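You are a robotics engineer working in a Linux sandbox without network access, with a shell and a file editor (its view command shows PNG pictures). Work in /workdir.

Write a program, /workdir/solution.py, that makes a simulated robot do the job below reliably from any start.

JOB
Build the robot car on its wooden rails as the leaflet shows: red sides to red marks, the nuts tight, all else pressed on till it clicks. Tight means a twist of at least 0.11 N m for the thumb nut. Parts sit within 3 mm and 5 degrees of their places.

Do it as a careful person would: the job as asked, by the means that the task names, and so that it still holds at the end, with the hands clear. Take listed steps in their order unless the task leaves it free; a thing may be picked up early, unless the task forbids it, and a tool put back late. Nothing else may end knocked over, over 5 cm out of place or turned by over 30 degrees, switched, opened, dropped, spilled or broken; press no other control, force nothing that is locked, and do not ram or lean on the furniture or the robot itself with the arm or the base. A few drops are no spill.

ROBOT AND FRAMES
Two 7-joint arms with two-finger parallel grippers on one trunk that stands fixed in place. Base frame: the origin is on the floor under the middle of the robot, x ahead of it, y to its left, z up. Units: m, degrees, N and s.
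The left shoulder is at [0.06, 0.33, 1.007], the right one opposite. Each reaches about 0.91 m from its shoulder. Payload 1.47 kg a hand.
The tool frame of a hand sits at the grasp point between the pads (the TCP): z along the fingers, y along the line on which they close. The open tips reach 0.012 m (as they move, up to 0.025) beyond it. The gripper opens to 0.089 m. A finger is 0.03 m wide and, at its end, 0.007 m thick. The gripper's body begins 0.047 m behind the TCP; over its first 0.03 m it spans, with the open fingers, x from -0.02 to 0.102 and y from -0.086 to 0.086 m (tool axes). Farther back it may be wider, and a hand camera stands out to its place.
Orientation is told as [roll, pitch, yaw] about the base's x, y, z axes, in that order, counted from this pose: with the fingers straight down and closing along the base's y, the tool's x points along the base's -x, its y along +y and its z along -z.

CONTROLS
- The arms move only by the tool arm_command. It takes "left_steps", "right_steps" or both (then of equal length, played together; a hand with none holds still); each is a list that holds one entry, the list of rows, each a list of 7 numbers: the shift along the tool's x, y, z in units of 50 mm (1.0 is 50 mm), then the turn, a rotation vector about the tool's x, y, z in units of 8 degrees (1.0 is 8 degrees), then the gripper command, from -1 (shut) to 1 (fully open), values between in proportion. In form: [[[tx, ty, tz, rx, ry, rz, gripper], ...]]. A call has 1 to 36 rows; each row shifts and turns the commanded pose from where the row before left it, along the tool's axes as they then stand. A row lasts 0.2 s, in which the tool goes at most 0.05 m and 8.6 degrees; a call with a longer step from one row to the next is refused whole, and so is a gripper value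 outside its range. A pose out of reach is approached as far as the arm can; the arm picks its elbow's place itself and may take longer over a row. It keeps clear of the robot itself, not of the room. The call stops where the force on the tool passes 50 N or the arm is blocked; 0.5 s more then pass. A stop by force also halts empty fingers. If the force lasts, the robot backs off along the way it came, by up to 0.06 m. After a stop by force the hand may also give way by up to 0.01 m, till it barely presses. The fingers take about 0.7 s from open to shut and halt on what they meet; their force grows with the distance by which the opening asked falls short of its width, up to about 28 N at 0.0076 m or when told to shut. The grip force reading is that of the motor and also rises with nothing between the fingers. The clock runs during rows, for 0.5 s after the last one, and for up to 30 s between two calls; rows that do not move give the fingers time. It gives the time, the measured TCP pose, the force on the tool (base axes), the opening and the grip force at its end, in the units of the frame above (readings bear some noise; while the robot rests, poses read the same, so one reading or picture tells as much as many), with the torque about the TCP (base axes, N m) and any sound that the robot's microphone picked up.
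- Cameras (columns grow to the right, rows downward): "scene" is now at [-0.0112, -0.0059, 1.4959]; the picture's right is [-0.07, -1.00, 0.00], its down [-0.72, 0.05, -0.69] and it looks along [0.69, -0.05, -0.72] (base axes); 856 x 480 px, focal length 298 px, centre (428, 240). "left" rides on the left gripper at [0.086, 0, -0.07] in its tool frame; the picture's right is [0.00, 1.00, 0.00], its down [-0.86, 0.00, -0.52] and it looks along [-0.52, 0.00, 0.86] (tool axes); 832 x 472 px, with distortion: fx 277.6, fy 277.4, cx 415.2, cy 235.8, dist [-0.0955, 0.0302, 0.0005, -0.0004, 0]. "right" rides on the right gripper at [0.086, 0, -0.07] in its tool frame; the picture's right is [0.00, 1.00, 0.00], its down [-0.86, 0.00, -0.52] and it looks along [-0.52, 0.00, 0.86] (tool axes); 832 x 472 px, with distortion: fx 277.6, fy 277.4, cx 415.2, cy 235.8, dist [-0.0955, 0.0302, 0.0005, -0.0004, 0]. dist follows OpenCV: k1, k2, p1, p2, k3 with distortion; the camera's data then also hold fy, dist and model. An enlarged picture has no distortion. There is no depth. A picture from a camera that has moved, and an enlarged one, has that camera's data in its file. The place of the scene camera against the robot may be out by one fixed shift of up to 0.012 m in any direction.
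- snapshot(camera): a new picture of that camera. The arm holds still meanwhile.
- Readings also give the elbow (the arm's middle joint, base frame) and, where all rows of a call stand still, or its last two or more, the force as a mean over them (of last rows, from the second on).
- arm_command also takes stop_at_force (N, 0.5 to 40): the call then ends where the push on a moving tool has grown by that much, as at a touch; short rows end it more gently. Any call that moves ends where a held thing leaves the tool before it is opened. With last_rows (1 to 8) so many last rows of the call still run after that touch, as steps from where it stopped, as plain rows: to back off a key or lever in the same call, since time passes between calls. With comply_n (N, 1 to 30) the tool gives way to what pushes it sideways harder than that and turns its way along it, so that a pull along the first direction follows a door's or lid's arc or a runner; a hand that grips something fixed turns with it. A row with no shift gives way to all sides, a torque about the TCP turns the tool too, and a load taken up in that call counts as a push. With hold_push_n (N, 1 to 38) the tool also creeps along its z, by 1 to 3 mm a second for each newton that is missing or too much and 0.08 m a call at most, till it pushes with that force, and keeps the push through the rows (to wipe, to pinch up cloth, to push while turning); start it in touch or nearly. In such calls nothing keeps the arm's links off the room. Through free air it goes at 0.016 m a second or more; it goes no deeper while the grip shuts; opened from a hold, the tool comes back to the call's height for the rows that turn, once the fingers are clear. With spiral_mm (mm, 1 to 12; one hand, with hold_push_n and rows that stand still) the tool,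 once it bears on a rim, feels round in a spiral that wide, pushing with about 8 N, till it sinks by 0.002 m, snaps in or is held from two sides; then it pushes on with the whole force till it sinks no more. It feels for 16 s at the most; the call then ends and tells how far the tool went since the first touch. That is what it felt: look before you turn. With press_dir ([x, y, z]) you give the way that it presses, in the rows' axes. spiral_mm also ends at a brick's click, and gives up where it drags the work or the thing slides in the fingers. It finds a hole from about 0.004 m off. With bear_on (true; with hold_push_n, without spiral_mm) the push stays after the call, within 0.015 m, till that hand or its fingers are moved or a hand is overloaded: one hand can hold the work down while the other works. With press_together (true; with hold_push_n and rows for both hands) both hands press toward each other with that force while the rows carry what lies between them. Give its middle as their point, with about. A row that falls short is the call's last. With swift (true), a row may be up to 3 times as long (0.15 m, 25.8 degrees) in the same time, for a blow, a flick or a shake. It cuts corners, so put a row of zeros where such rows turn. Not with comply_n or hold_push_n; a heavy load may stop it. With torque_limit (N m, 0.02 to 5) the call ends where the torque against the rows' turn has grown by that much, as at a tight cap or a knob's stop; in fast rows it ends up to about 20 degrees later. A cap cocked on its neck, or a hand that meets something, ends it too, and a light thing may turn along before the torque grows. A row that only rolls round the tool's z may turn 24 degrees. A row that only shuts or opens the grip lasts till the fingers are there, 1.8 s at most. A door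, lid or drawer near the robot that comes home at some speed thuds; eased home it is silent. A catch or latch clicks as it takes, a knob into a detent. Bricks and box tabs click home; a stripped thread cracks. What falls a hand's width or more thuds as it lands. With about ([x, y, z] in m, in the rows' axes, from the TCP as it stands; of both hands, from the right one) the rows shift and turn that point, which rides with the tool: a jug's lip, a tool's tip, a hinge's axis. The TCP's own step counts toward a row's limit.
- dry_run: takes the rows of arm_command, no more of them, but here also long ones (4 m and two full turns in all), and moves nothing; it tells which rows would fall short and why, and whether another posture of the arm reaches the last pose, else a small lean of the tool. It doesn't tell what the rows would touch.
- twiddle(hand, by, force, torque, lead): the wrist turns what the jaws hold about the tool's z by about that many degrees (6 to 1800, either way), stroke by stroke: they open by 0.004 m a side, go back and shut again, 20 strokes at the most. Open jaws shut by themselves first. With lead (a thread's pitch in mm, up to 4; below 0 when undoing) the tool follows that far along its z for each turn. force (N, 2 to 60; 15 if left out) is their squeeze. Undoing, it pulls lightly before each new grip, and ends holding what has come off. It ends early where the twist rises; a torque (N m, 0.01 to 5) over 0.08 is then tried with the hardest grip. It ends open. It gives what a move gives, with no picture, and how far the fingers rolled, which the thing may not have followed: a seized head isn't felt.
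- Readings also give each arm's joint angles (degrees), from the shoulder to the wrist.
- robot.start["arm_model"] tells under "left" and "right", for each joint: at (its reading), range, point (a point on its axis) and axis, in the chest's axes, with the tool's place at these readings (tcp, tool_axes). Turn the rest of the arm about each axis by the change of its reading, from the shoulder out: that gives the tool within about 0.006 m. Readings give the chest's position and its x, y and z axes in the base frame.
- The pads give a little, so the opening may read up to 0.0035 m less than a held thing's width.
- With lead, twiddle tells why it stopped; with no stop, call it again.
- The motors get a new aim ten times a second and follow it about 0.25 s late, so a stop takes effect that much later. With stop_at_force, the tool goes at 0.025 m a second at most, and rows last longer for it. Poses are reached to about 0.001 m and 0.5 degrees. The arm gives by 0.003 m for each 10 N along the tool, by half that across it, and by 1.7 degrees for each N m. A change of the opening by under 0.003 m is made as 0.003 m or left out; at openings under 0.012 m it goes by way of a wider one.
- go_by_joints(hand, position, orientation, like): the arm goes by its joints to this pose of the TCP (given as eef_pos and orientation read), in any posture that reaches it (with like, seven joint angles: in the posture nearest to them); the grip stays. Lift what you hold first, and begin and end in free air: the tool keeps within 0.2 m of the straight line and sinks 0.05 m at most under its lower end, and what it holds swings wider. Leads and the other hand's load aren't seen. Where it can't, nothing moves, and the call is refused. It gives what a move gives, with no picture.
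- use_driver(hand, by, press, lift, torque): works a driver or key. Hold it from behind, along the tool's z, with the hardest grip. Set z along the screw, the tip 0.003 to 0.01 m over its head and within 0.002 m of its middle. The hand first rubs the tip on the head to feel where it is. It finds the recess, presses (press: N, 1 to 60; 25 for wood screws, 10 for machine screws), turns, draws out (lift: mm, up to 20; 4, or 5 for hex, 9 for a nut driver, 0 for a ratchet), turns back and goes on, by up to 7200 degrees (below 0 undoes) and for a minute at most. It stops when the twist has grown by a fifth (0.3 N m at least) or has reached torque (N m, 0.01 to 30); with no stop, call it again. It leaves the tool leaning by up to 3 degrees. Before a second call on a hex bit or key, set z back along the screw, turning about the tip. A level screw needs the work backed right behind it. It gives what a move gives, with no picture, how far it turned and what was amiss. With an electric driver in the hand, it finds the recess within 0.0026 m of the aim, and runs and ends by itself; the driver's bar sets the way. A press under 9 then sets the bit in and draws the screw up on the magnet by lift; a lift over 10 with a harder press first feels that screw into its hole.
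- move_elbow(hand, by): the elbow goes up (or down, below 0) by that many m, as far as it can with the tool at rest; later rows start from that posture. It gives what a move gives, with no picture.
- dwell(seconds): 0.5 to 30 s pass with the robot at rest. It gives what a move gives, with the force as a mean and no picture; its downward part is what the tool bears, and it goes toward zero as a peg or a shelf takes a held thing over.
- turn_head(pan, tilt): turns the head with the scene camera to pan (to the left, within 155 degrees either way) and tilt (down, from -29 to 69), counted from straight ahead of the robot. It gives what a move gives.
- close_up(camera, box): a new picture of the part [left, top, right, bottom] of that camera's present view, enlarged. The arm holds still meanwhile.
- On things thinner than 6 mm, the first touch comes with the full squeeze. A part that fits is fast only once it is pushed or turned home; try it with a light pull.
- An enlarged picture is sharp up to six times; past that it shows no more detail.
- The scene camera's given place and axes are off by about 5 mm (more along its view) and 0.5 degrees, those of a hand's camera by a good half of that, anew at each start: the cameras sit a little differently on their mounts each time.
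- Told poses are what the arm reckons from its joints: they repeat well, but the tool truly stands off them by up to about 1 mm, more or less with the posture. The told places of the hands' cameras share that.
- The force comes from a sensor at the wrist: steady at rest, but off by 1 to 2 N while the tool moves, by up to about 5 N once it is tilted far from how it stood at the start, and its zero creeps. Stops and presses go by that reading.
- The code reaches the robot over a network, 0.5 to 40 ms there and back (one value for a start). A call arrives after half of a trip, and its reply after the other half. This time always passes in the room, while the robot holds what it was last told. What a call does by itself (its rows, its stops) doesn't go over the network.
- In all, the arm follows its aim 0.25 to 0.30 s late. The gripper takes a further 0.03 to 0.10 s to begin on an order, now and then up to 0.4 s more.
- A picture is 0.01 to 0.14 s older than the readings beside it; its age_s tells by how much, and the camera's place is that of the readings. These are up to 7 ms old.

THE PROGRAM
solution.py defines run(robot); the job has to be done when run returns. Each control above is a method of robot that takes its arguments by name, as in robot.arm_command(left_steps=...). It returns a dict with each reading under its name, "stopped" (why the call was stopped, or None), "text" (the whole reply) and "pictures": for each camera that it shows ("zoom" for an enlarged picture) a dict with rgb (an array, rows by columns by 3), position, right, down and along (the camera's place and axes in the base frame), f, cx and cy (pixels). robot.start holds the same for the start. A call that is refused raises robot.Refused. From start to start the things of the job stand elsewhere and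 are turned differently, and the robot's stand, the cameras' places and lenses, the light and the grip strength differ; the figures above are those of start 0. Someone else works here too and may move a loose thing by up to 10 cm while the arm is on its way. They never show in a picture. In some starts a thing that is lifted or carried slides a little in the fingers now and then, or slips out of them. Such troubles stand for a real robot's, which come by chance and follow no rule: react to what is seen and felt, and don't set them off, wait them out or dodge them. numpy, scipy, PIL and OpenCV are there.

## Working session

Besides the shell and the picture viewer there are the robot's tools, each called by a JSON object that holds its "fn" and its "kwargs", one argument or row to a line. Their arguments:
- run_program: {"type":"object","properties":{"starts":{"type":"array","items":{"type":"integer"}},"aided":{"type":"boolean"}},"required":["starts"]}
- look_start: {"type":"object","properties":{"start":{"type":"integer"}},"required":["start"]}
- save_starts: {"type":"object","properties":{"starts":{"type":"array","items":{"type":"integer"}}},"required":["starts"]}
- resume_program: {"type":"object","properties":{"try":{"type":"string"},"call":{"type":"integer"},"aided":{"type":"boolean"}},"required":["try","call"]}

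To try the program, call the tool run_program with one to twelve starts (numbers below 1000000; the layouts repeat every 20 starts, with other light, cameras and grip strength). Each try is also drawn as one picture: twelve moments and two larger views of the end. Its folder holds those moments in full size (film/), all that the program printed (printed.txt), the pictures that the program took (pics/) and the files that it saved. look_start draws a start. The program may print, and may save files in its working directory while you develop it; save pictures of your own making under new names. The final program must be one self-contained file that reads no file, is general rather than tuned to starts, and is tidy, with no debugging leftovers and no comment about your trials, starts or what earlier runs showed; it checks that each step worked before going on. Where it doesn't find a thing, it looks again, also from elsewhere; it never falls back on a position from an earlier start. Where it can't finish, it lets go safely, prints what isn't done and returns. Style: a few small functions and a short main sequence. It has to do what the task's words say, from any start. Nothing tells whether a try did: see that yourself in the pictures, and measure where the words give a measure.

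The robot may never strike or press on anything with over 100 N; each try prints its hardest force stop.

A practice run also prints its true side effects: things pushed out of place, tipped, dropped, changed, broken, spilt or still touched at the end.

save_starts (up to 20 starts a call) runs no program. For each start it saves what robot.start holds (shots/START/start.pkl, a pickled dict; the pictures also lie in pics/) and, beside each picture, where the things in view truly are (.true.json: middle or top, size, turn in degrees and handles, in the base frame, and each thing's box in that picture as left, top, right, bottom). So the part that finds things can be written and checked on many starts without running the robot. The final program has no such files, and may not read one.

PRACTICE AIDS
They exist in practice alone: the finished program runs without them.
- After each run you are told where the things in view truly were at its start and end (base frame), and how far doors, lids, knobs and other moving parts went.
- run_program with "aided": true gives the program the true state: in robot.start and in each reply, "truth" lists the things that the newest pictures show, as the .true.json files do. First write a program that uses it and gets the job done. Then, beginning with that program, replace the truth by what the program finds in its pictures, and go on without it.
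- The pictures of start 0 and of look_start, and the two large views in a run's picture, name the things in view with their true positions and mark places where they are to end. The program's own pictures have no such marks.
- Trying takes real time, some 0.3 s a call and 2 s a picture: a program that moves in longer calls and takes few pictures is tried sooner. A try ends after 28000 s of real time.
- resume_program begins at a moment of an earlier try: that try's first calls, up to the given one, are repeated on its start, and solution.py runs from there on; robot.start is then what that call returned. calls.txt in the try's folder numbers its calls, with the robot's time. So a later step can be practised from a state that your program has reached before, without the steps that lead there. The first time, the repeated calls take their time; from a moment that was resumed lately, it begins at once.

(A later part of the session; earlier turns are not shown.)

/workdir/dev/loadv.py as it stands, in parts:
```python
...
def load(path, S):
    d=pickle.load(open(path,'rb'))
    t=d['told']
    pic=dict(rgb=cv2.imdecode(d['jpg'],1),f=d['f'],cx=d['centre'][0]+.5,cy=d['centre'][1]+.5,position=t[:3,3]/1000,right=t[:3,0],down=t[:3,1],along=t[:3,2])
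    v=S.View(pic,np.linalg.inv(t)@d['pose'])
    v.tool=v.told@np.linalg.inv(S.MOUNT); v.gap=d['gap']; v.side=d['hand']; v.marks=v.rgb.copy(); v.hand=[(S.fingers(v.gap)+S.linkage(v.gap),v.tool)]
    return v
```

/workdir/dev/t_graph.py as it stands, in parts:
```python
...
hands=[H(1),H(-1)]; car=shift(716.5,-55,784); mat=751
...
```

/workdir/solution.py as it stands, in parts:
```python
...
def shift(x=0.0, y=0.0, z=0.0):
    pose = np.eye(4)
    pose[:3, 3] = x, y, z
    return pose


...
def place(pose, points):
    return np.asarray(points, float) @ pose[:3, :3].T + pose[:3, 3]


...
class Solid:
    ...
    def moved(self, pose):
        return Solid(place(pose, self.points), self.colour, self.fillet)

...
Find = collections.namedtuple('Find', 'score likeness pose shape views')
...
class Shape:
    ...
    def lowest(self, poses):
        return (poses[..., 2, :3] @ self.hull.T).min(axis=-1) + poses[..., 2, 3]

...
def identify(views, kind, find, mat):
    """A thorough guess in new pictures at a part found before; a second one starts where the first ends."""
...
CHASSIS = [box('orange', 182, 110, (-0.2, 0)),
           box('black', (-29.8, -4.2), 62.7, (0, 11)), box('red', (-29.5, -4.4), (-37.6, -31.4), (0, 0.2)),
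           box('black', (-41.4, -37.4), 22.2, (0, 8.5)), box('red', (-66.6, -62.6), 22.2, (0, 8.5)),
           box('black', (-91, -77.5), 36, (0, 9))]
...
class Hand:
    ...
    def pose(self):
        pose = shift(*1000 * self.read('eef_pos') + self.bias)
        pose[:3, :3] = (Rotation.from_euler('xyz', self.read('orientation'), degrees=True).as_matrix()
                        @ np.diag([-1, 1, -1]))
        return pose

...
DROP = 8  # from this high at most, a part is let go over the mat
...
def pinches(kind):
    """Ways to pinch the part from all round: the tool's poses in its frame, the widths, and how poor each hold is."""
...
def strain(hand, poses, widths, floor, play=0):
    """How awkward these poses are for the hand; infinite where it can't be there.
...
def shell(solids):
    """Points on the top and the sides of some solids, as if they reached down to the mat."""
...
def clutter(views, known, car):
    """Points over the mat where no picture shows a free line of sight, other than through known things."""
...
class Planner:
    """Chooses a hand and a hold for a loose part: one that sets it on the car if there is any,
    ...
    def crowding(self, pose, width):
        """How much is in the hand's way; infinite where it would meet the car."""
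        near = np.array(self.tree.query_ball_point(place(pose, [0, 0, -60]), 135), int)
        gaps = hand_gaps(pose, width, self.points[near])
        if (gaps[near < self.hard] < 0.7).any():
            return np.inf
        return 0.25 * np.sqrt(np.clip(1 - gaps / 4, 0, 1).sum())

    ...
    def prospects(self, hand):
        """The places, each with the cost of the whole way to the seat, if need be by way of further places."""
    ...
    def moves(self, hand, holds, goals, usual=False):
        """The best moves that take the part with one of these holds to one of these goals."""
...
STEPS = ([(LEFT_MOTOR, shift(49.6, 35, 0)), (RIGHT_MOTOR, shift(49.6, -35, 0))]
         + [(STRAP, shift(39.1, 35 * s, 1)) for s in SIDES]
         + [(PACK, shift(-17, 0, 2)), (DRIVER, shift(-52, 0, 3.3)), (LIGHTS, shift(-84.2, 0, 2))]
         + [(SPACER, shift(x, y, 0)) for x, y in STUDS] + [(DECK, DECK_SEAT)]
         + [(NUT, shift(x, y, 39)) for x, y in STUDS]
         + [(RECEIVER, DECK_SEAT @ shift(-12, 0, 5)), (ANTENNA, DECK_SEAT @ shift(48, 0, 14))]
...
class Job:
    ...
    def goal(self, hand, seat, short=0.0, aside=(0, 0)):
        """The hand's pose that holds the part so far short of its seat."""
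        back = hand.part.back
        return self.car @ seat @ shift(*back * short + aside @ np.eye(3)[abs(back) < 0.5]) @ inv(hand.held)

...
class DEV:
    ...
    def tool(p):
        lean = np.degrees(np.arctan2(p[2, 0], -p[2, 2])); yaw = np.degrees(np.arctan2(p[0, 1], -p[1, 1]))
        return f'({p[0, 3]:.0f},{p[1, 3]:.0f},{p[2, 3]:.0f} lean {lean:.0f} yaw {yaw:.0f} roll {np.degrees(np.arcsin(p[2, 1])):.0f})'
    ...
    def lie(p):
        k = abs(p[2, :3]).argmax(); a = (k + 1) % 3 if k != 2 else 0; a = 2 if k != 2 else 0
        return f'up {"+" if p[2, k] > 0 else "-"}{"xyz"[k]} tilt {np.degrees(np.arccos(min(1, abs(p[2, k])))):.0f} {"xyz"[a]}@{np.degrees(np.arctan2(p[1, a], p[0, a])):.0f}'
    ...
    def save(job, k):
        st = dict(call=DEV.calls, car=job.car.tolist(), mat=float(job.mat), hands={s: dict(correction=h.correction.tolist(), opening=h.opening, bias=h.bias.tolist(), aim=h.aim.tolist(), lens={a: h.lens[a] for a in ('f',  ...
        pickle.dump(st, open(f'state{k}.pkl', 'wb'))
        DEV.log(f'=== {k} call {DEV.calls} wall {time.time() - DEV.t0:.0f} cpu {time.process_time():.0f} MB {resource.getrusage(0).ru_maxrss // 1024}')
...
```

View /tmp/a.png

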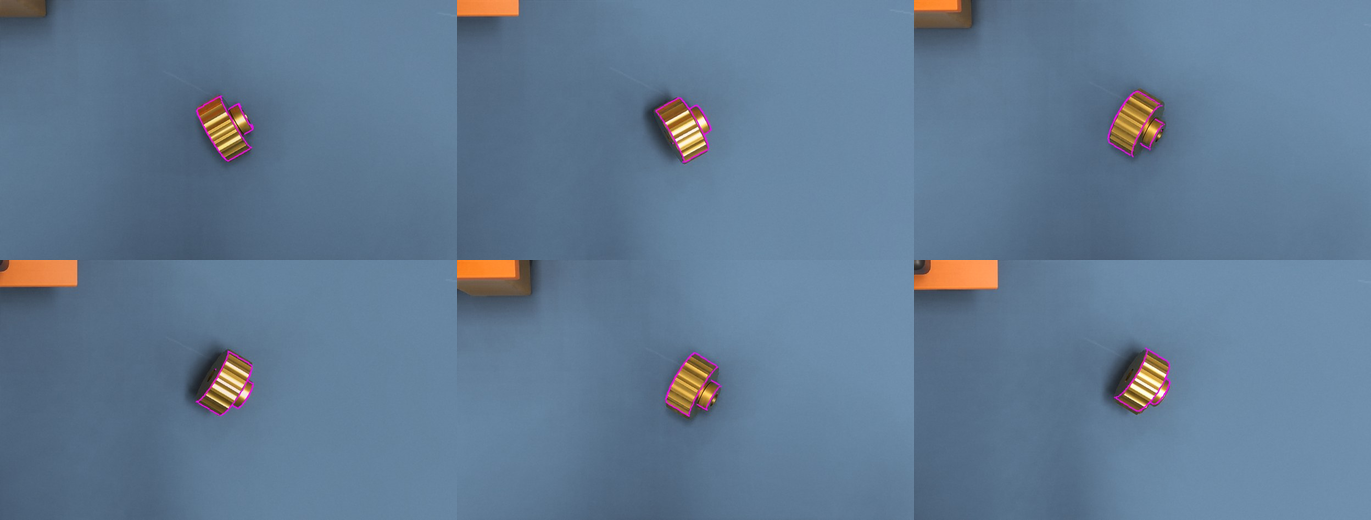

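```bash
cd /workdir; cat dev/loadv.py; cat > dev/t_case.py <<'E'
# t_case.py RUN STEP lookoutview inspectview x y z : replays identify + planner offline
import sys,os,re,types; sys.path.insert(0,'/workdir/dev'); sys.path.insert(0,'/workdir')
import solution as S
from solution import *
from loadv import load
from t_graph import hands
def case(run,k,a,b,c):
    st=pickle.load(open(f'/workdir/runs/{run}/state{k}.pkl','rb')); car=np.array(st['car']); mat=st['mat']; kind,seat=STEPS[k]
    V=lambda n: load(f'/workdir/runs/{run}/v{n:03d}.pkl',S)
    outs,views=[V(a),V(a+1)],[V(b),V(b+1)]
    built=CHASSIS+[s.moved(t) for kk,t in STEPS[:k] for s in kk.solids]
    f=identify(views,kind,Find(0,0,shift(*np.array(c)-kind.centre),kind,views[:1]),mat)
    pts=clutter(outs+views,[(built,car),(f.shape.solids,f.pose)],car)
    return kind,f,Planner(kind,f.pose,car@seat,mat,place(car,shell(built)),pts,[]),pts,outs
if __name__=='__main__':
    run,k,a,b=sys.argv[1],*map(int,sys.argv[2:5]); kind,f,P,pts,outs=case(run,k,a,b,list(map(float,sys.argv[5:8])))
    print(DEV.lie(f.pose),f.likeness,'low',kind.lowest(f.pose)-P.mat,P.mat)
    hand=hands[int(f.pose[1,3]<-55)]
    goals=P.prospects(hand); up=[g for g in goals if abs(g[0][2,2])>.9]; print('goals',len(goals),min(g[1] for g in goals),min(g[1] for g in up))
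    for gs in goals,up:
        for m in P.moves(hand,pinches(kind),gs)[:30:8]:
            print(round(m.cost,2),'w',round(m.width),DEV.tool(m.pose@m.grasp),DEV.lie(m.goal),DEV.tool(m.goal@m.grasp),'crowd',round(P.crowding(m.pose@m.grasp,m.width),2),round(P.crowding(m.goal@m.grasp,m.width),2),'strain',strain(hand,np.array([m.pose@m.grasp,m.goal@m.grasp]),m.width,P.mat,DROP))
    import matplotlib; 
E
sed -i '$d' dev/t_case.py; cat >> dev/t_case.py <<'E'
    im=np.zeros((800,1800,3),np.uint8)
    for p in pts[np.argsort(pts[:,2])]: cv2.circle(im,(int(900-2*(p[1]+55)),int(2*(890-p[0]))),3,[(80,80,255),(0,200,255),(0,255,0),(255,255,0),(255,120,0),(255,0,0)][min(5,int((p[2]-P.mat)/10.2))],-1)
    cv2.circle(im,(int(900-2*(f.pose[1,3]+55)),int(2*(890-f.pose[0,3]))),10,(255,255,255),-1)
    Image.fromarray(np.vstack([im,cv2.resize(np.hstack([v.rgb for v in outs]),(1800,510))])).resize((1350,982)).save('/tmp/a.png')
E
python3 dev/t_case.py 032_start47 3 77 79 621 -195 757
```

```text
import pickle, cv2, numpy as np, sys
sys.path.insert(0,'/workdir')
def load(path, S):
    d=pickle.load(open(path,'rb'))
    t=d['told']
    pic=dict(rgb=cv2.imdecode(d['jpg'],1),f=d['f'],cx=d['centre'][0]+.5,cy=d['centre'][1]+.5,position=t[:3,3]/1000,right=t[:3,0],down=t[:3,1],along=t[:3,2])
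    v=S.View(pic,np.linalg.inv(t)@d['pose'])
    v.tool=v.told@np.linalg.inv(S.MOUNT); v.gap=d['gap']; v.side=d['hand']; v.marks=v.rgb.copy(); v.hand=[(S.fingers(v.gap)+S.linkage(v.gap),v.tool)]
    return v
up -x tilt 0 z@180 0.8196901223244406 low 1.2511414018197229 750.2816479288687
goals 140 1.928996828992953 1.928996828992953
4.54 w 31 (618,-195,780 lean 7 yaw -0 roll -0) up +x tilt 0 z@-150 (597,-155,778 lean 7 yaw 30 roll 0) crowd 0.0 0.0 strain [0.02 0.06]
4.56 w 31 (613,-195,777 lean 0 yaw -0 roll -0) up +x tilt 0 z@150 (593,-150,776 lean 0 yaw -30 roll 0) crowd 0.0 0.0 strain [0.03 0.07]
4.59 w 31 (618,-195,780 lean 7 yaw -0 roll -0) up +x tilt 0 z@150 (597,-172,778 lean 7 yaw -30 roll 0) crowd 0.0 0.0 strain [0.02 0.06]
4.6 w 31 (616,-195,778 lean 0 yaw -0 roll -0) up +x tilt 0 z@-150 (595,-177,777 lean 0 yaw 30 roll 0) crowd 0.0 0.0 strain [0.03 0.07]
6.26 w 31 (604,-195,779 lean 52 yaw -0 roll -0) up +z tilt 0 x@-30 (618,-184,780 lean -38 yaw -30 roll 0) crowd 2.77 0.87 strain [0.04 0.34]
6.48 w 31 (600,-195,779 lean 52 yaw -0 roll -0) up +z tilt 0 x@-30 (619,-184,784 lean -38 yaw -30 roll 0) crowd 2.81 0.81 strain [0.04 0.34]
6.55 w 31 (606,-195,780 lean 52 yaw -0 roll -0) up +z tilt 0 x@-30 (619,-185,778 lean -38 yaw -30 roll 0) crowd 2.81 0.87 strain [0.04 0.58]
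6.64 w 31 (598,-195,777 lean 60 yaw -0 roll -0) up +z tilt 0 x@-30 (617,-184,786 lean -30 yaw -30 roll 0) crowd 3.65 0.25 strain [0.06 0.21]
```

View /tmp/a.png

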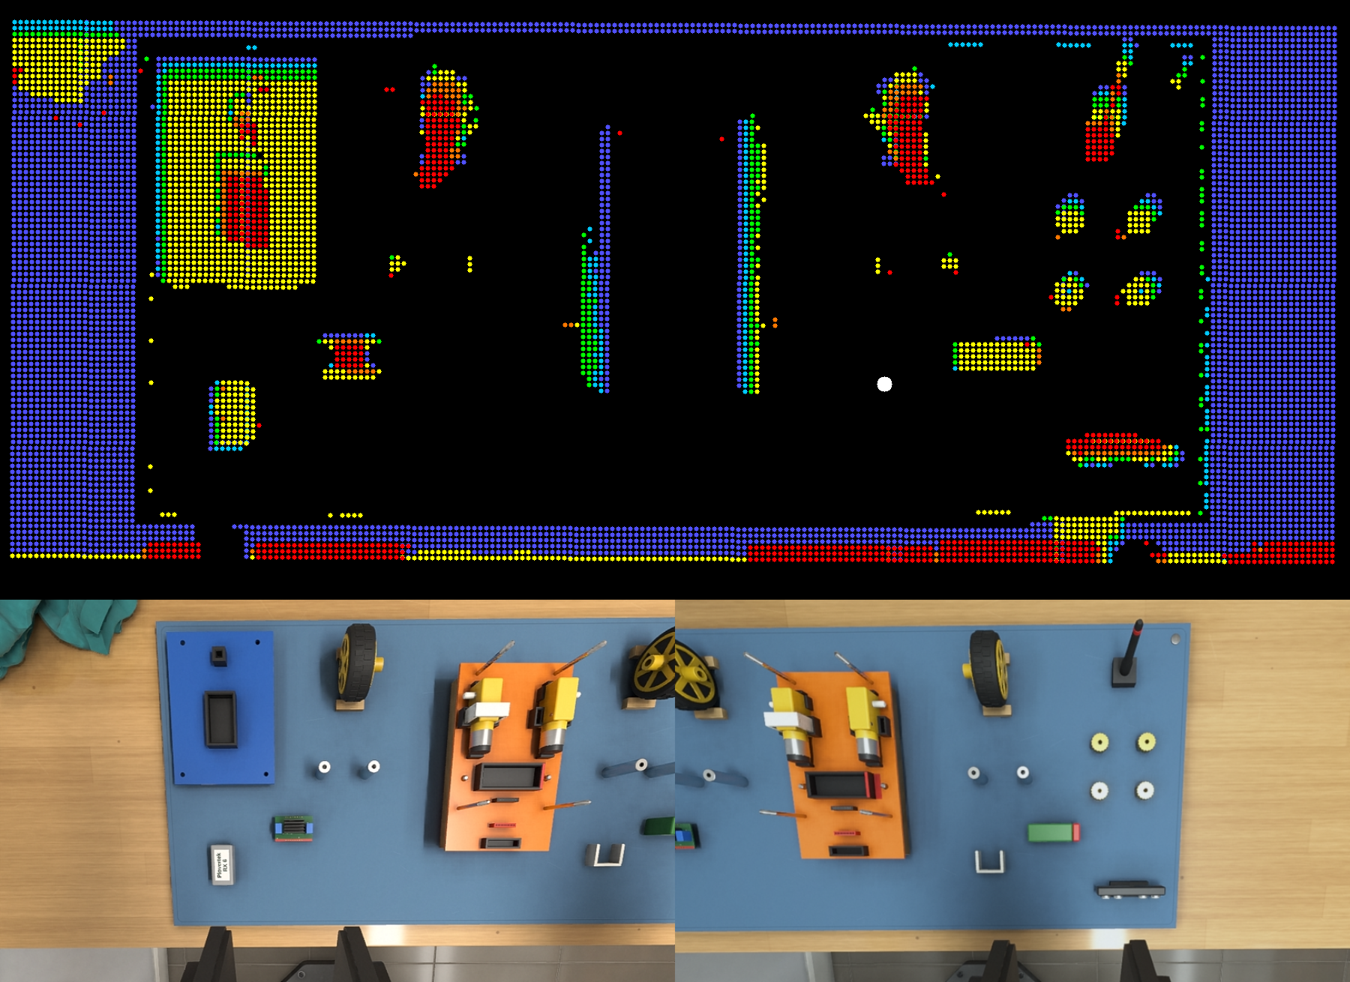

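```bash
cd /workdir && wc -l src/*.py && ls dev
```

```text
   85 src/dev.py
   22 src/find.py
  174 src/geom.py
  147 src/hand.py
  139 src/hunt.py
  470 src/job.py
  116 src/kit.py
  207 src/plan.py
  178 src/see.py
 1538 total
ba.py
base.py
bench.py
cam.py
cases.pkl
cases.py
colstat.py
confuse.py
dropmont.py
drops.pkl
drops.py
dv.py
ed.py
fit005.pkl
go.py
ins.py
loadv.py
measure.py
mix.py
models.py
mont.py
shorts.py
src_024
src_030
step.sh
steps.py
summ.py
t_car.py
t_case.py
t_clutter.py
t_deck.py
t_drops.py
t_graph.py
t_hunt.py
t_locate.py
t_masks.py
t_plan.py
t_survey.py
t_wheel.py
vp.py
x_drop.py
x_look.py
x_nut.py
x_nut2.py
x_servo.py
x_skip.py
```

```bash
cd /workdir && cat src/job.py
```

```text
# ---------------------------------------------------------------- the job

CLEAR = 97  # this high over the mat, one passes over everything but the antenna on the car
CIRCLE = np.array([(np.cos(a), np.sin(a)) for a in np.arange(10) * np.pi / 4] + [(0, 0)] * 2)
VIEWPOINTS = (0, 0), (40, -80), (-30, 60)
TIGHT = 0.125  # N m
DECK_SEAT = shift(17, 0, 36)
STEPS = ([(LEFT_MOTOR, shift(49.6, 35, 0)), (RIGHT_MOTOR, shift(49.6, -35, 0))]
         + [(STRAP, shift(39.1, 35 * s, 1)) for s in SIDES]
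         + [(PACK, shift(-17, 0, 2)), (DRIVER, shift(-52, 0, 3.3)), (LIGHTS, shift(-84.2, 0, 2))]
         + [(SPACER, shift(x, y, 0)) for x, y in STUDS] + [(DECK, DECK_SEAT)]
         + [(NUT, shift(x, y, 39)) for x, y in STUDS]
         + [(RECEIVER, DECK_SEAT @ shift(-12, 0, 5)), (ANTENNA, DECK_SEAT @ shift(48, 0, 14))]
         + [(LEFT_WHEEL, shift(57.1, 68.5, 11.2)), (RIGHT_WHEEL, shift(57.1, -68.5, 11.2))])


class Job:
    def __init__(self, robot):
        readings = dict(robot.start)
        self.hands = [Hand(robot, name, readings) for name in ('left', 'right')]
        self.car, self.mat = None, None  # the chassis' pose and the mat's height
        self.frame = list(CHASSIS)  # the solids by which the car is measured
        self.built = []  # the other solids on it
        self.shell = shell(self.frame)
        self.views = []  # the latest lookouts over the mat
        self.first_views = {}  # those from before the present kind of part was handled

    @property
    def whole(self):
        return self.frame + self.built, self.car

    def other(self, hand):
        return self.hands[hand is self.hands[0]]

    def add(self, kind, seat):
        (self.frame if kind is DECK else self.built).extend(solid.moved(seat) for solid in kind.solids)
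        self.shell = shell(self.frame + self.built)

    # ---- getting about

    def safe_height(self, hand, poses):
        """A height at which the hand and its load clear everything at these poses."""
        poses = np.array([at_height(pose, 0) for pose in poses])
        low = hand_lowest(poses, hand.gap).min()
        height = self.mat + CLEAR - (min(low, hand.part.lowest(poses @ hand.held).min()) if hand.part else low)
        tall = place(self.car, self.shell[self.shell[:, 2] > CLEAR - RAILS - 3])
        while any((hand_gaps(lifted(pose, height), max(hand.gap, hand.opening), tall) < 6).any() for pose in poses):
            height += 8
        return height

    def travel(self, hand, pose, **options):
        """Go to a pose by way of a safe height."""
        height = self.safe_height(hand, [hand.aim, *hand.way([pose], 25, 15)])
        hand.go(*[at_height(end, max(height, end[2, 3])) for end in (hand.aim, pose)], pose, **options)

    def park(self, hand, aside=(0, 0)):
        """Go to the lookout over this hand's side of the mat."""
        x, y, z = self.car[:3, 3] if self.car is not None else (700, 0, 790)
        pose = shift(x - 135 + aside[0], np.clip(y + (230 + aside[1]) * hand.side, -370, 370), z + 255) @ leaning(22)
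        if np.linalg.norm(twist(inv(pose) @ hand.aim)) > 10:
            (self.travel(hand, pose, settle=1) if self.car is not None else hand.go(pose, settle=1))

    def survey(self, aside=(0, 0)):
        for hand in self.hands:
            self.park(hand, aside)
        self.views = [hand.look(hand.aim[:3, 3] + [122, -60 * hand.side, -290], 200) for hand in self.hands if not hand.part]
        for view in self.views:
            view.car = self.car

    def get_ready(self):
        for hand in self.hands:
            hand.go(shift(470, -100 + 260 * hand.side, 1050) @ leaning(0, 180))
        for hand in self.hands:
            hand.turn_round()
            self.park(hand)
            hand.calibrate()
            hand.grip(OPEN)
        self.find_car()
        hand = self.hands[1]
        self.travel(hand, self.car @ shift(-50, 0, 110) @ leaning(25), settle=2)
        view = hand.look(self.car[:3, 3], 100)
        car, found = self.fit_car(view, self.car, [2, 2, 3, 0.05, 0.05, 0.5])
        DEV.log('car', view.n, twist(car), found)  # dev
        if found > 0.55:
            self.car, self.mat = level(car), car[2, 3] - RAILS

    # ---- finding things

    def fit_car(self, view, car, slack, others=(), axes=np.eye(4)):
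        car = level(car if self.mat is None else at_height(car, self.mat + RAILS))
        return fit(view, self.frame, car, slack, [*view.hand, (self.built, car), *others], car @ axes, 50)

    def find_car(self):
        shape, first = Shape(self.frame + self.built), self.car is None
        for aside in VIEWPOINTS:
            self.survey(aside)
            rays = [rays for view in self.views for rays in patches(view, 'orange', 200, [])]
            if rays:
                floors = (650, 900) if first else [shape.lowest(self.car)] * 2
                turns = chance_turns(3000, [np.eye(4)])
                score, car = shape.hunt(self.views, np.vstack(rays), turns[angle(turns, turn()) < 60], floors, [20, 20, 20, 0, 0, 8])
                car, found = max((self.fit_car(view, car, [2, 2, 2 if first else 0.3, 0.05, 0.05, 1])
                                  for view in self.views), key=lambda pair: pair[1])
                DEV.log('car', self.views[0].n, score, twist(car), found)  # dev
                if score > 0.25 and found > 0.55:
                    self.car, self.mat = level(car), car[2, 3] - RAILS if first else self.mat
                    return
        raise Trouble('the car is not to be seen')

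    def is_loose(self, kind, pose):
        core = place(inv(self.car) @ pose, kind.solids[0].middle)
        return not any(solid.holds(core) for solid in [UNDERNEATH, *self.built])

    def candidates(self, kind, expected, fallen, anywhere):
        """What the lookouts show that may be such a part, the likeliest first. Unless it may lie
        anyhow anywhere, it lies as laid out or else where the lookouts have changed."""
        def doubt(find):
            away = np.linalg.norm((find.pose - expected)[:2] @ [*kind.centre, 1])
            turned = angle(find.pose @ kind.alike, expected).min()
            return min(away / (400 if fallen else 1500), 0.3) + turned / 1500 - find.score

        least, finds = max(40, np.prod(np.sort(kind.size)[:2]) / 6), []
        self.first_views = {kind: self.first_views.get(kind, self.views)}
        for view, earlier in zip(self.views, self.first_views[kind]):
            for rays in patches(view, kind.colour, least, [self.whole], 1 if anywhere else changes(view, earlier)):
                find = guess([view], kind, rays, self.mat, ANY_HEIGHT)
                finds.append(find._replace(score=find.score + 0.1 * fallen))
            if not anywhere:
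                finds += [guess([view], kind, rays, self.mat, None) for rays in patches(view, kind.colour, least, [self.whole])]
        finds = sorted((find for find in finds if find.likeness > 0.4 * kind.par and self.is_loose(kind, find.pose)), key=doubt)
        middles = np.array([place(find.pose, kind.centre)[:2] for find in finds])
        finds = [find for k, find in enumerate(finds) if (np.linalg.norm(middles[:k] - middles[k], axis=1) > 12).all()]
        DEV.log('find', kind.name, self.views[0].n, len(finds), 'any' * anywhere, *[f'{f.score:.2f}{place(f.pose, kind.centre).round()}' for f in finds[:4]])  # dev
        return finds[:4]

    def viewpoints(self, hand, kind, pose):
        """Two poses over a part from which the car hides it least."""
        middle, corners, options = place(pose, kind.centre), place(pose, DICE.choice(kind.hull, 40)), []
        for back, aside in (70, 40), (30, -40), (30, 40), (70, -40), (60, 95), (60, -95), (0, 0), (130, 0):
            stands = [shift(middle[0] - back - 3 * more, np.clip(middle[1] + aside * hand.side, -400, 400), 0)
                      @ leaning(26 + more) for more in (0, 8, 16, 24)]
            stands = np.array([lifted(stand, self.safe_height(hand, [stand]) + 15) for stand in stands])
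            stand = stands[np.argmax(strain(hand, lifted(stands, -70), OPEN, 0) < np.inf)]
            eye = place(stand, MOUNT[:3, 3])
            hidden = first_hit([self.whole], eye, unit(corners - eye))[0] < np.linalg.norm(corners - eye, axis=1) - 5
            options.append((hidden.mean() + 0.03 * len(options), stand))
        return [stand for _, stand in sorted(options, key=lambda option: option[0])[:2]]

    def inspect(self, kind, find):
        """Measure a part in two pictures from over it."""
        middle, views = place(find.pose, kind.centre), []
        hand = self.hands[int(middle[1] < self.car[1, 3])]
        self.park(self.other(hand))
        hand.opening = OPEN
        for stand in self.viewpoints(hand, kind, find.pose):
            self.travel(hand, stand, settle=2)
            views.append(hand.look(middle, kind.size.max() / 2 + 30))
        find = identify(views, kind, find, self.mat)
        DEV.log(' inspect', views[0].n, DEV.guess, place(find.pose, kind.centre), DEV.lie(find.pose), find.likeness); [DEV.drawn(v, find.shape, find.pose) for v in views]  # dev
        return find

    def find(self, kind, expected, fallen):
        """Look for a loose part of this kind, from ever new viewpoints and asking ever less."""
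        for aside, share in zip(VIEWPOINTS, (0.76, 0.7, 0.64)):
            self.survey(aside)
            for anywhere in (False, True)[:1 + any(aside)]:
                for find in self.candidates(kind, expected, fallen, anywhere):
                    with contextlib.suppress(Trouble):
                        find = self.inspect(kind, find)
                        if find.likeness > share * kind.par and self.is_loose(kind, find.pose):
                            return find
        raise Trouble(f'no {kind.name} is to be seen')

    # ---- handling

    def pick(self, kind, shape, move):
        _, hand, pose, grasp, width, _ = move
        across = (pose @ grasp)[:3, 1]
        up = unit(UP - across * across[2])
        hand.opening = min(width + GAPE, OPEN)
        self.travel(hand, shift(*30 * up) @ pose @ grasp, stride=30, settle=2)
        middle = place(pose, kind.centre)
        view = hand.look(middle, kind.size.max() / 2 + 14)
        others = [*view.hand, self.whole]
        if len(visible_edges(view, shape.solids, pose, others)[0]) > 20:
            pose, found = fit(view, shape.solids, pose, [1.2, 1.2, 0.5, 0.1, 0.1, 1], others, shift(*middle))
            DEV.log('  look', view.n, place(pose, kind.centre) - middle, found)  # dev
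            if found < 0.45:
                raise Trouble(f'the {kind.name} has moved')
        goal = pose @ grasp
        hand.move(shift(*25 * up) @ goal, goal, stride=5, settle=1, stop_at_force=6)
        if np.linalg.norm((hand.aim - goal)[:3, 3]) > 3:
            raise Trouble(f'something is in the way to the {kind.name}')
        hand.grip(max(0, width - 12))
        DEV.log('  gripped', hand.gap, width, hand.read('grip_force'), hand.read('wrist_force'), (hand.pose - goal)[:3, 3])  # dev
        if abs(hand.gap - width) > 3.5:
            raise Trouble(f'the {kind.name} is not in the fingers')
        hand.part, hand.held = kind, inv(hand.aim) @ pose

    def lift(self, hand):
        if hand.move(lifted(hand.aim, 16), stride=5, stop_at_force=12)['stopped']:
            self.let_go(hand, UP)
            raise Trouble('the part is stuck')

    def put_down(self, hand, pose):
        """Lower the held part to this pose, or till it touches, and leave it there."""
        self.travel(hand, lifted(pose, 14) @ inv(hand.held), stride=25, settle=2)
        self.sight_part(hand, hand.look(place(hand.aim @ hand.held, hand.part.centre), hand.part.size.max() / 2 + 14))
        goal = pose @ inv(hand.held)
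        hand.move(lifted(goal, 8), lifted(goal, -2), stride=2, settle=1, stop_at_force=2.5)
        DEV.log('  down', (hand.pose - goal)[:3, 3], hand.read('wrist_force'))  # dev
        self.let_go(hand, UP)

    def sight_part(self, hand, view, slack=2):
        """Measure how the part sits in the fingers."""
        kind, pads = hand.part, view.tool @ shift(z=tip_reach(hand.gap) - 5)
        if not hand.holding:
            raise Trouble(f'the {kind.name} is gone from the fingers')
        pose, found = None, -1
        for slack in np.array([0.7, 0.25, 0.7, 0.3, 1.5, 0.4]) * slack, (4, 1, 4, 1, 9, 1.5), (4, 1.5, 4, 5, 9, 5):
            if found < 0.82:
                again = fit(view, kind.solids, view.tool @ hand.held, slack, [*view.hand, self.whole], pads)
                DEV.log('  slid', view.n, twist(inv(pads) @ again[0] @ inv(view.tool @ hand.held) @ pads), again[1])  # dev
                pose, found = again if again[1] > found + 0.08 else (pose, found)
        if found > 0.62:
            hand.held = inv(view.tool) @ pose
        return found > 0.62

    def sight(self, hand, seat, slack):
        """Measure the held part and the car in one picture; tells whether the car was seen."""
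        kind = hand.part
        ends = place(hand.aim @ hand.held, kind.centre), place(self.car @ seat, kind.centre)
        view = hand.look(np.mean(ends, axis=0), max(30, kind.size[0] / 2) + 10 + np.linalg.norm(kind.peek) / 2)
        if not self.sight_part(hand, view, slack):
            raise Trouble(f'the {kind.name} does not sit in the fingers as it should')
        pose = view.tool @ hand.held
        car, found = self.fit_car(view, self.car, [slack, slack, 0.7, 0.1, 0.1, 0.3], [(kind.solids, pose)], seat)
        DEV.log('  sight', view.n, 'car', twist(car), found, DEV.count, 'off', twist(inv(car @ seat) @ pose))  # dev
        if found > 0.55:
            self.car = car
        return found > 0.55

    def goal(self, hand, seat, short=0.0, aside=(0, 0)):
        """The hand's pose that holds the part so far short of its seat."""
        back = hand.part.back
        return self.car @ seat @ shift(*back * short + aside @ np.eye(3)[abs(back) < 0.5]) @ inv(hand.held)

    def short(self, hand, seat):
        """How far the held part stands from its seat."""
        DEV.log('  short', twist(inv(self.car @ seat) @ hand.pose @ hand.held)[:3])  # dev
        return twist(inv(self.car @ seat) @ hand.pose @ hand.held)[:3] @ hand.part.back

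    def line_up(self, hand, seat):
        """Bring the held part just before its first touch with the car."""
        kind = hand.part
        for _ in range(3):
            near = self.goal(hand, seat, kind.depth + 3, kind.peek)
            rise = max(self.safe_height(hand, [near]) - near[2, 3], 8)
            if DEV.carry: DEV.carry(self, hand, lifted(near, rise), near)  # dev
            self.travel(hand, lifted(near, rise), stride=25, settle=2)
            if self.sight(hand, seat, 2):
                near = self.goal(hand, seat, kind.depth + 3)
                hand.go(lifted(near, rise), near, stride=10, settle=2)
                return any(kind.peek) or self.sight(hand, seat, 1)
            self.find_car()
        raise Trouble(f'the place of the {kind.name} is not to be seen')

    def draw_back(self, hand, seat):
        hand.move(self.goal(hand, seat, hand.part.depth + 4), stride=3, settle=2, stop_at_force=15)

    def enter(self, hand, seat):
        """Start the part in its place. Where it lands on the rim, circle under a light push."""
        kind, way = hand.part, -self.car[:3, :3] @ hand.part.back
        hand.go(self.goal(hand, seat, kind.depth + 2), stride=3)
        hand.move(self.goal(hand, seat, kind.started - 1.6), stride=0.8, settle=1, stop_at_force=2.5)
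        for radius in 0.6, 1.2, 1.8, 2.4, None:
            short = self.short(hand, seat)
            if short < kind.started:
                return True
            if radius:
                hand.press(way, 8 if kind.clicks else 3.5, [self.goal(hand, seat, short, radius * aside) for aside in CIRCLE])
        self.draw_back(hand, seat)
        return False

    def press_home(self, hand, seat):
        kind, forces = hand.part, [14, 22, 28, 35]
        if not kind.back[2]:
            self.hold_down(self.other(hand))
            forces.pop()
        while forces and not hand.clicks and self.short(hand, seat) > -5:
            hand.press(-self.car[:3, :3] @ kind.back, forces.pop(0))
        self.short(hand, seat)  # dev
        if not hand.clicks:
            self.draw_back(hand, seat)
            raise Trouble(f'the {kind.name} does not click')

    def lower(self, hand, seat):
        for _ in range(3):
            left = self.short(hand, seat)
            if left > 3:
                hand.move(lifted(hand.aim, 2 - left), stride=4, stop_at_force=6)
        hand.move(lifted(hand.aim, -3.5), stride=1, stop_at_force=4)

    def stroke(self, hand, arc, calls):
        """Swing back with open fingers, grip the nut and turn it along the arc; gives the twist after each call."""
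        hand.grip(NUT.width + 8)
        hand.play(hand.way(arc[::-4], swing=17) + [arc[0]] * 2, swift=True)
        hand.aim = hand.pose
        hand.play([arc[0]] * 2, [hand.opening, 0])
        hand.opening = 0
        if abs(hand.gap - NUT.width) > 2.5:
            raise Trouble('the thumb nut is not between the fingers')
        twists = []
        for rows in calls:
            hand.play(rows)
            twists.append(hand.read('wrist_torque')[2])
        DEV.log('  stroke', np.array(twists), hand.read('wrist_force'), hand.gap, (hand.pose - hand.aim)[:3, 3])  # dev
        return twists

    def screw(self, hand, seat):
        """Run a nut down in strokes about its stud, then measure in short steps how tight it is."""
        stud = self.car @ seat @ shift(z=1.2)
        ahead = np.degrees(np.arctan2(*(stud[:3, 3] - hand.shoulder)[1::-1])) - heading(stud)
        hand.part = None
        for half, grasp in itertools.product(range(64, 15, -8), NUT.grasps[:2]):
            arc = [stud @ turn(z=ahead - yaw) @ grasp for yaw in range(-half, half + 1, 4)]
            if hand.reaches(arc[::4]):
                break
        arc, twists = arc[2:-2], []
        DEV.log('  screw', ahead, half, DEV.tool(arc[len(arc) // 2]))  # dev
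        hand.grip(NUT.width + 8)
        hand.go(arc[len(arc) // 2])
        while len(twists) * 4 * len(arc) < 12 * 360:
            twists += self.stroke(hand, arc, [arc[2::2]])
            if twists[-1] - np.median(twists) > 0.05:
                steps = self.stroke(hand, arc, [arc[2:-10:2]] + [[pose] * 2 for pose in arc[-10:]])
                if np.sort(steps)[-3:].mean() - np.median(twists) > TIGHT:
                    self.stroke(hand, arc, [arc[2::2]])
                    return
        raise Trouble('the thumb nut does not get tight')

    def hold_down(self, hand):
        """Bear on the deck with the finger tips, so that a push from the side doesn't shift the car."""
        pose = self.car @ shift(5, 36 * hand.side, 39) @ sideways(hand.side) @ shift(z=-tip_reach(0))
        hand.grip(0)
        self.travel(hand, lifted(pose, 12))
        hand.move(lifted(pose, -2), stride=2, stop_at_force=4)
        for force in 6, 12, 18:
            hand.press(-UP, force, bear_on=True)

    def let_go(self, hand, back):
        """Ease the push, open, and draw back the way that the part came."""
        hand.part = None
        hand.move(shift(*back * np.clip(hand.read('wrist_force') @ back / 5, 0, 4)) @ hand.aim)
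        hand.grip(hand.gap + 7)
        clear = shift(*15 * back) @ hand.aim
        hand.move(clear, lifted(clear, 35), stride=12, settle=2)

    def sits(self, kind, pose, seat, short=0.0):
        """Whether the part is in its place, or at most so far short of it."""
        off = inv(self.car @ seat) @ pose @ kind.alike
        miss = off[:, :3, 3] - np.clip(off[:, :3, 3] @ kind.back, 0, short)[:, None] * kind.back
        return ((np.linalg.norm(miss, axis=1) < 2.7) & (angle(off, turn()) < (4 if len(off) < 3 else 8.5))).any()

    def check(self, hand, kind, seat):
        """Look whether the part sits in its place."""
        view = hand.look(place(self.car @ seat, kind.centre), max(45, kind.size[0] / 2 + 10))
        car, seen = self.fit_car(view, self.car, [1, 1, 0.7, 0.1, 0.1, 0.3], [(kind.solids, self.car @ seat)], seat)
        self.car = car if seen > 0.55 else self.car
        pose, found = fit(view, kind.solids, self.car @ seat, [0.7, 0.7, 1.5, 1, 1, 1], [*view.hand, self.whole])
        DEV.log('  check', view.n, twist(inv(self.car @ seat) @ pose), found, 'car', twist(car), seen)  # dev
        if found < 0.55 or not self.sits(kind, pose, seat):
            raise Trouble(f'the {kind.name} does not sit in its place')

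    def fit_on(self, hand, seat):
        kind, hand.clicks = hand.part, 0
        entered = self.sits(kind, hand.aim @ hand.held, seat, kind.started)
        for _ in range(3):
            if not entered:
                self.lift(hand)
                self.line_up(hand, seat)
                entered = self.enter(hand, seat)
        if not entered:
            raise Trouble(f'the {kind.name} does not go in')
        (self.press_home if kind.clicks else self.lower)(hand, seat)
        if DEV.skip_screw and kind is NUT: return self.let_go(hand, UP)  # dev
        if kind is NUT:
            self.screw(hand, seat)
        self.let_go(hand, self.car[:3, :3] @ kind.back)
        if not kind.clicks:
            self.check(hand, kind, seat)

    def clear_up(self, hand):
        """After a mishap, put back what the hand still holds, and let go."""
        if hand.part and hand.holding:
            with contextlib.suppress(Trouble):
                self.put_down(hand, hand.refuge)
        if hand.part or hand.holding:
            self.let_go(hand, UP)

    def recover(self):
        """Empty the hands, and look where the car is now."""
        for _ in range(3):
            with contextlib.suppress(Trouble):
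                for hand in self.hands:
                    self.clear_up(hand)
                return self.find_car()
        raise Trouble('the car is not to be seen')

    def plan(self, kind, find, seat, failed):
        """The best move for this part that an arm can make, and whether it leads to the seat."""
        points = clutter(self.views + find.views, [self.whole, (find.shape.solids, find.pose)], self.car)
        planner = Planner(kind, find.pose, self.car @ seat, self.mat, place(self.car, self.shell), points, failed)
        for move in planner.choices(self.hands):
            hand, start, end = move.hand, move.pose @ move.grasp, move.goal @ move.grasp
            DEV.move(kind, move, planner.seat)  # dev
            self.park(self.other(hand))
            if hand.reaches(hand.way([lifted(start, 70), start, lifted(start, 70), lifted(end, 60), end], 150, 30)):
                hand.refuge = planner.refuge(move)
                return move, move.goal is planner.seat
        raise Trouble(f'there is no way to take the {kind.name}')

    def do(self, kind, seat):
        """Fetch a part and fit it, however it lies and whatever befalls it on the way."""
        expected, fallen, failed = self.car @ shift(y=150 * np.sign(seat[1, 3])) @ seat, False, []
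        for _ in range(16):
            if _ >= DEV.attempts: break  # dev
            find = self.find(kind, expected, fallen)
            if not kind.clicks and kind is not NUT and self.sits(kind, find.pose, seat):
                return self.add(kind, seat)
            try:
                move, direct = self.plan(kind, find, seat, failed)
                failed.append(move.pose @ move.grasp)
                self.pick(kind, find.shape, move)
                failed.pop()
                fallen = True
                if direct:
                    expected = move.goal
                    self.fit_on(move.hand, seat)
                    return self.add(kind, seat)
                self.lift(move.hand)
                self.put_down(move.hand, move.goal)
                expected = move.goal
            except Trouble as trouble:
                DEV.log('TROUBLE', kind.name, trouble)  # dev
                for hand in self.hands:
                    if hand.part:
                        expected = hand.refuge if hand.holding else hand.pose @ hand.held
                self.recover()
        raise Trouble('too many attempts')

    def stand_clear(self):
        for hand in self.hands:
            with contextlib.suppress(Trouble):
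                self.clear_up(hand)
                self.park(hand)


def run(robot):
    job, steps = Job(robot), list(STEPS)
    try:
        job.get_ready()
        while steps:
            job.do(*steps[0])
            del steps[0]
    except (Trouble, robot.Refused) as trouble:
        print(f'Stopped: {trouble}. Not fitted: {", ".join(kind.name for kind, _ in steps)}.')
    job.stand_clear()
```

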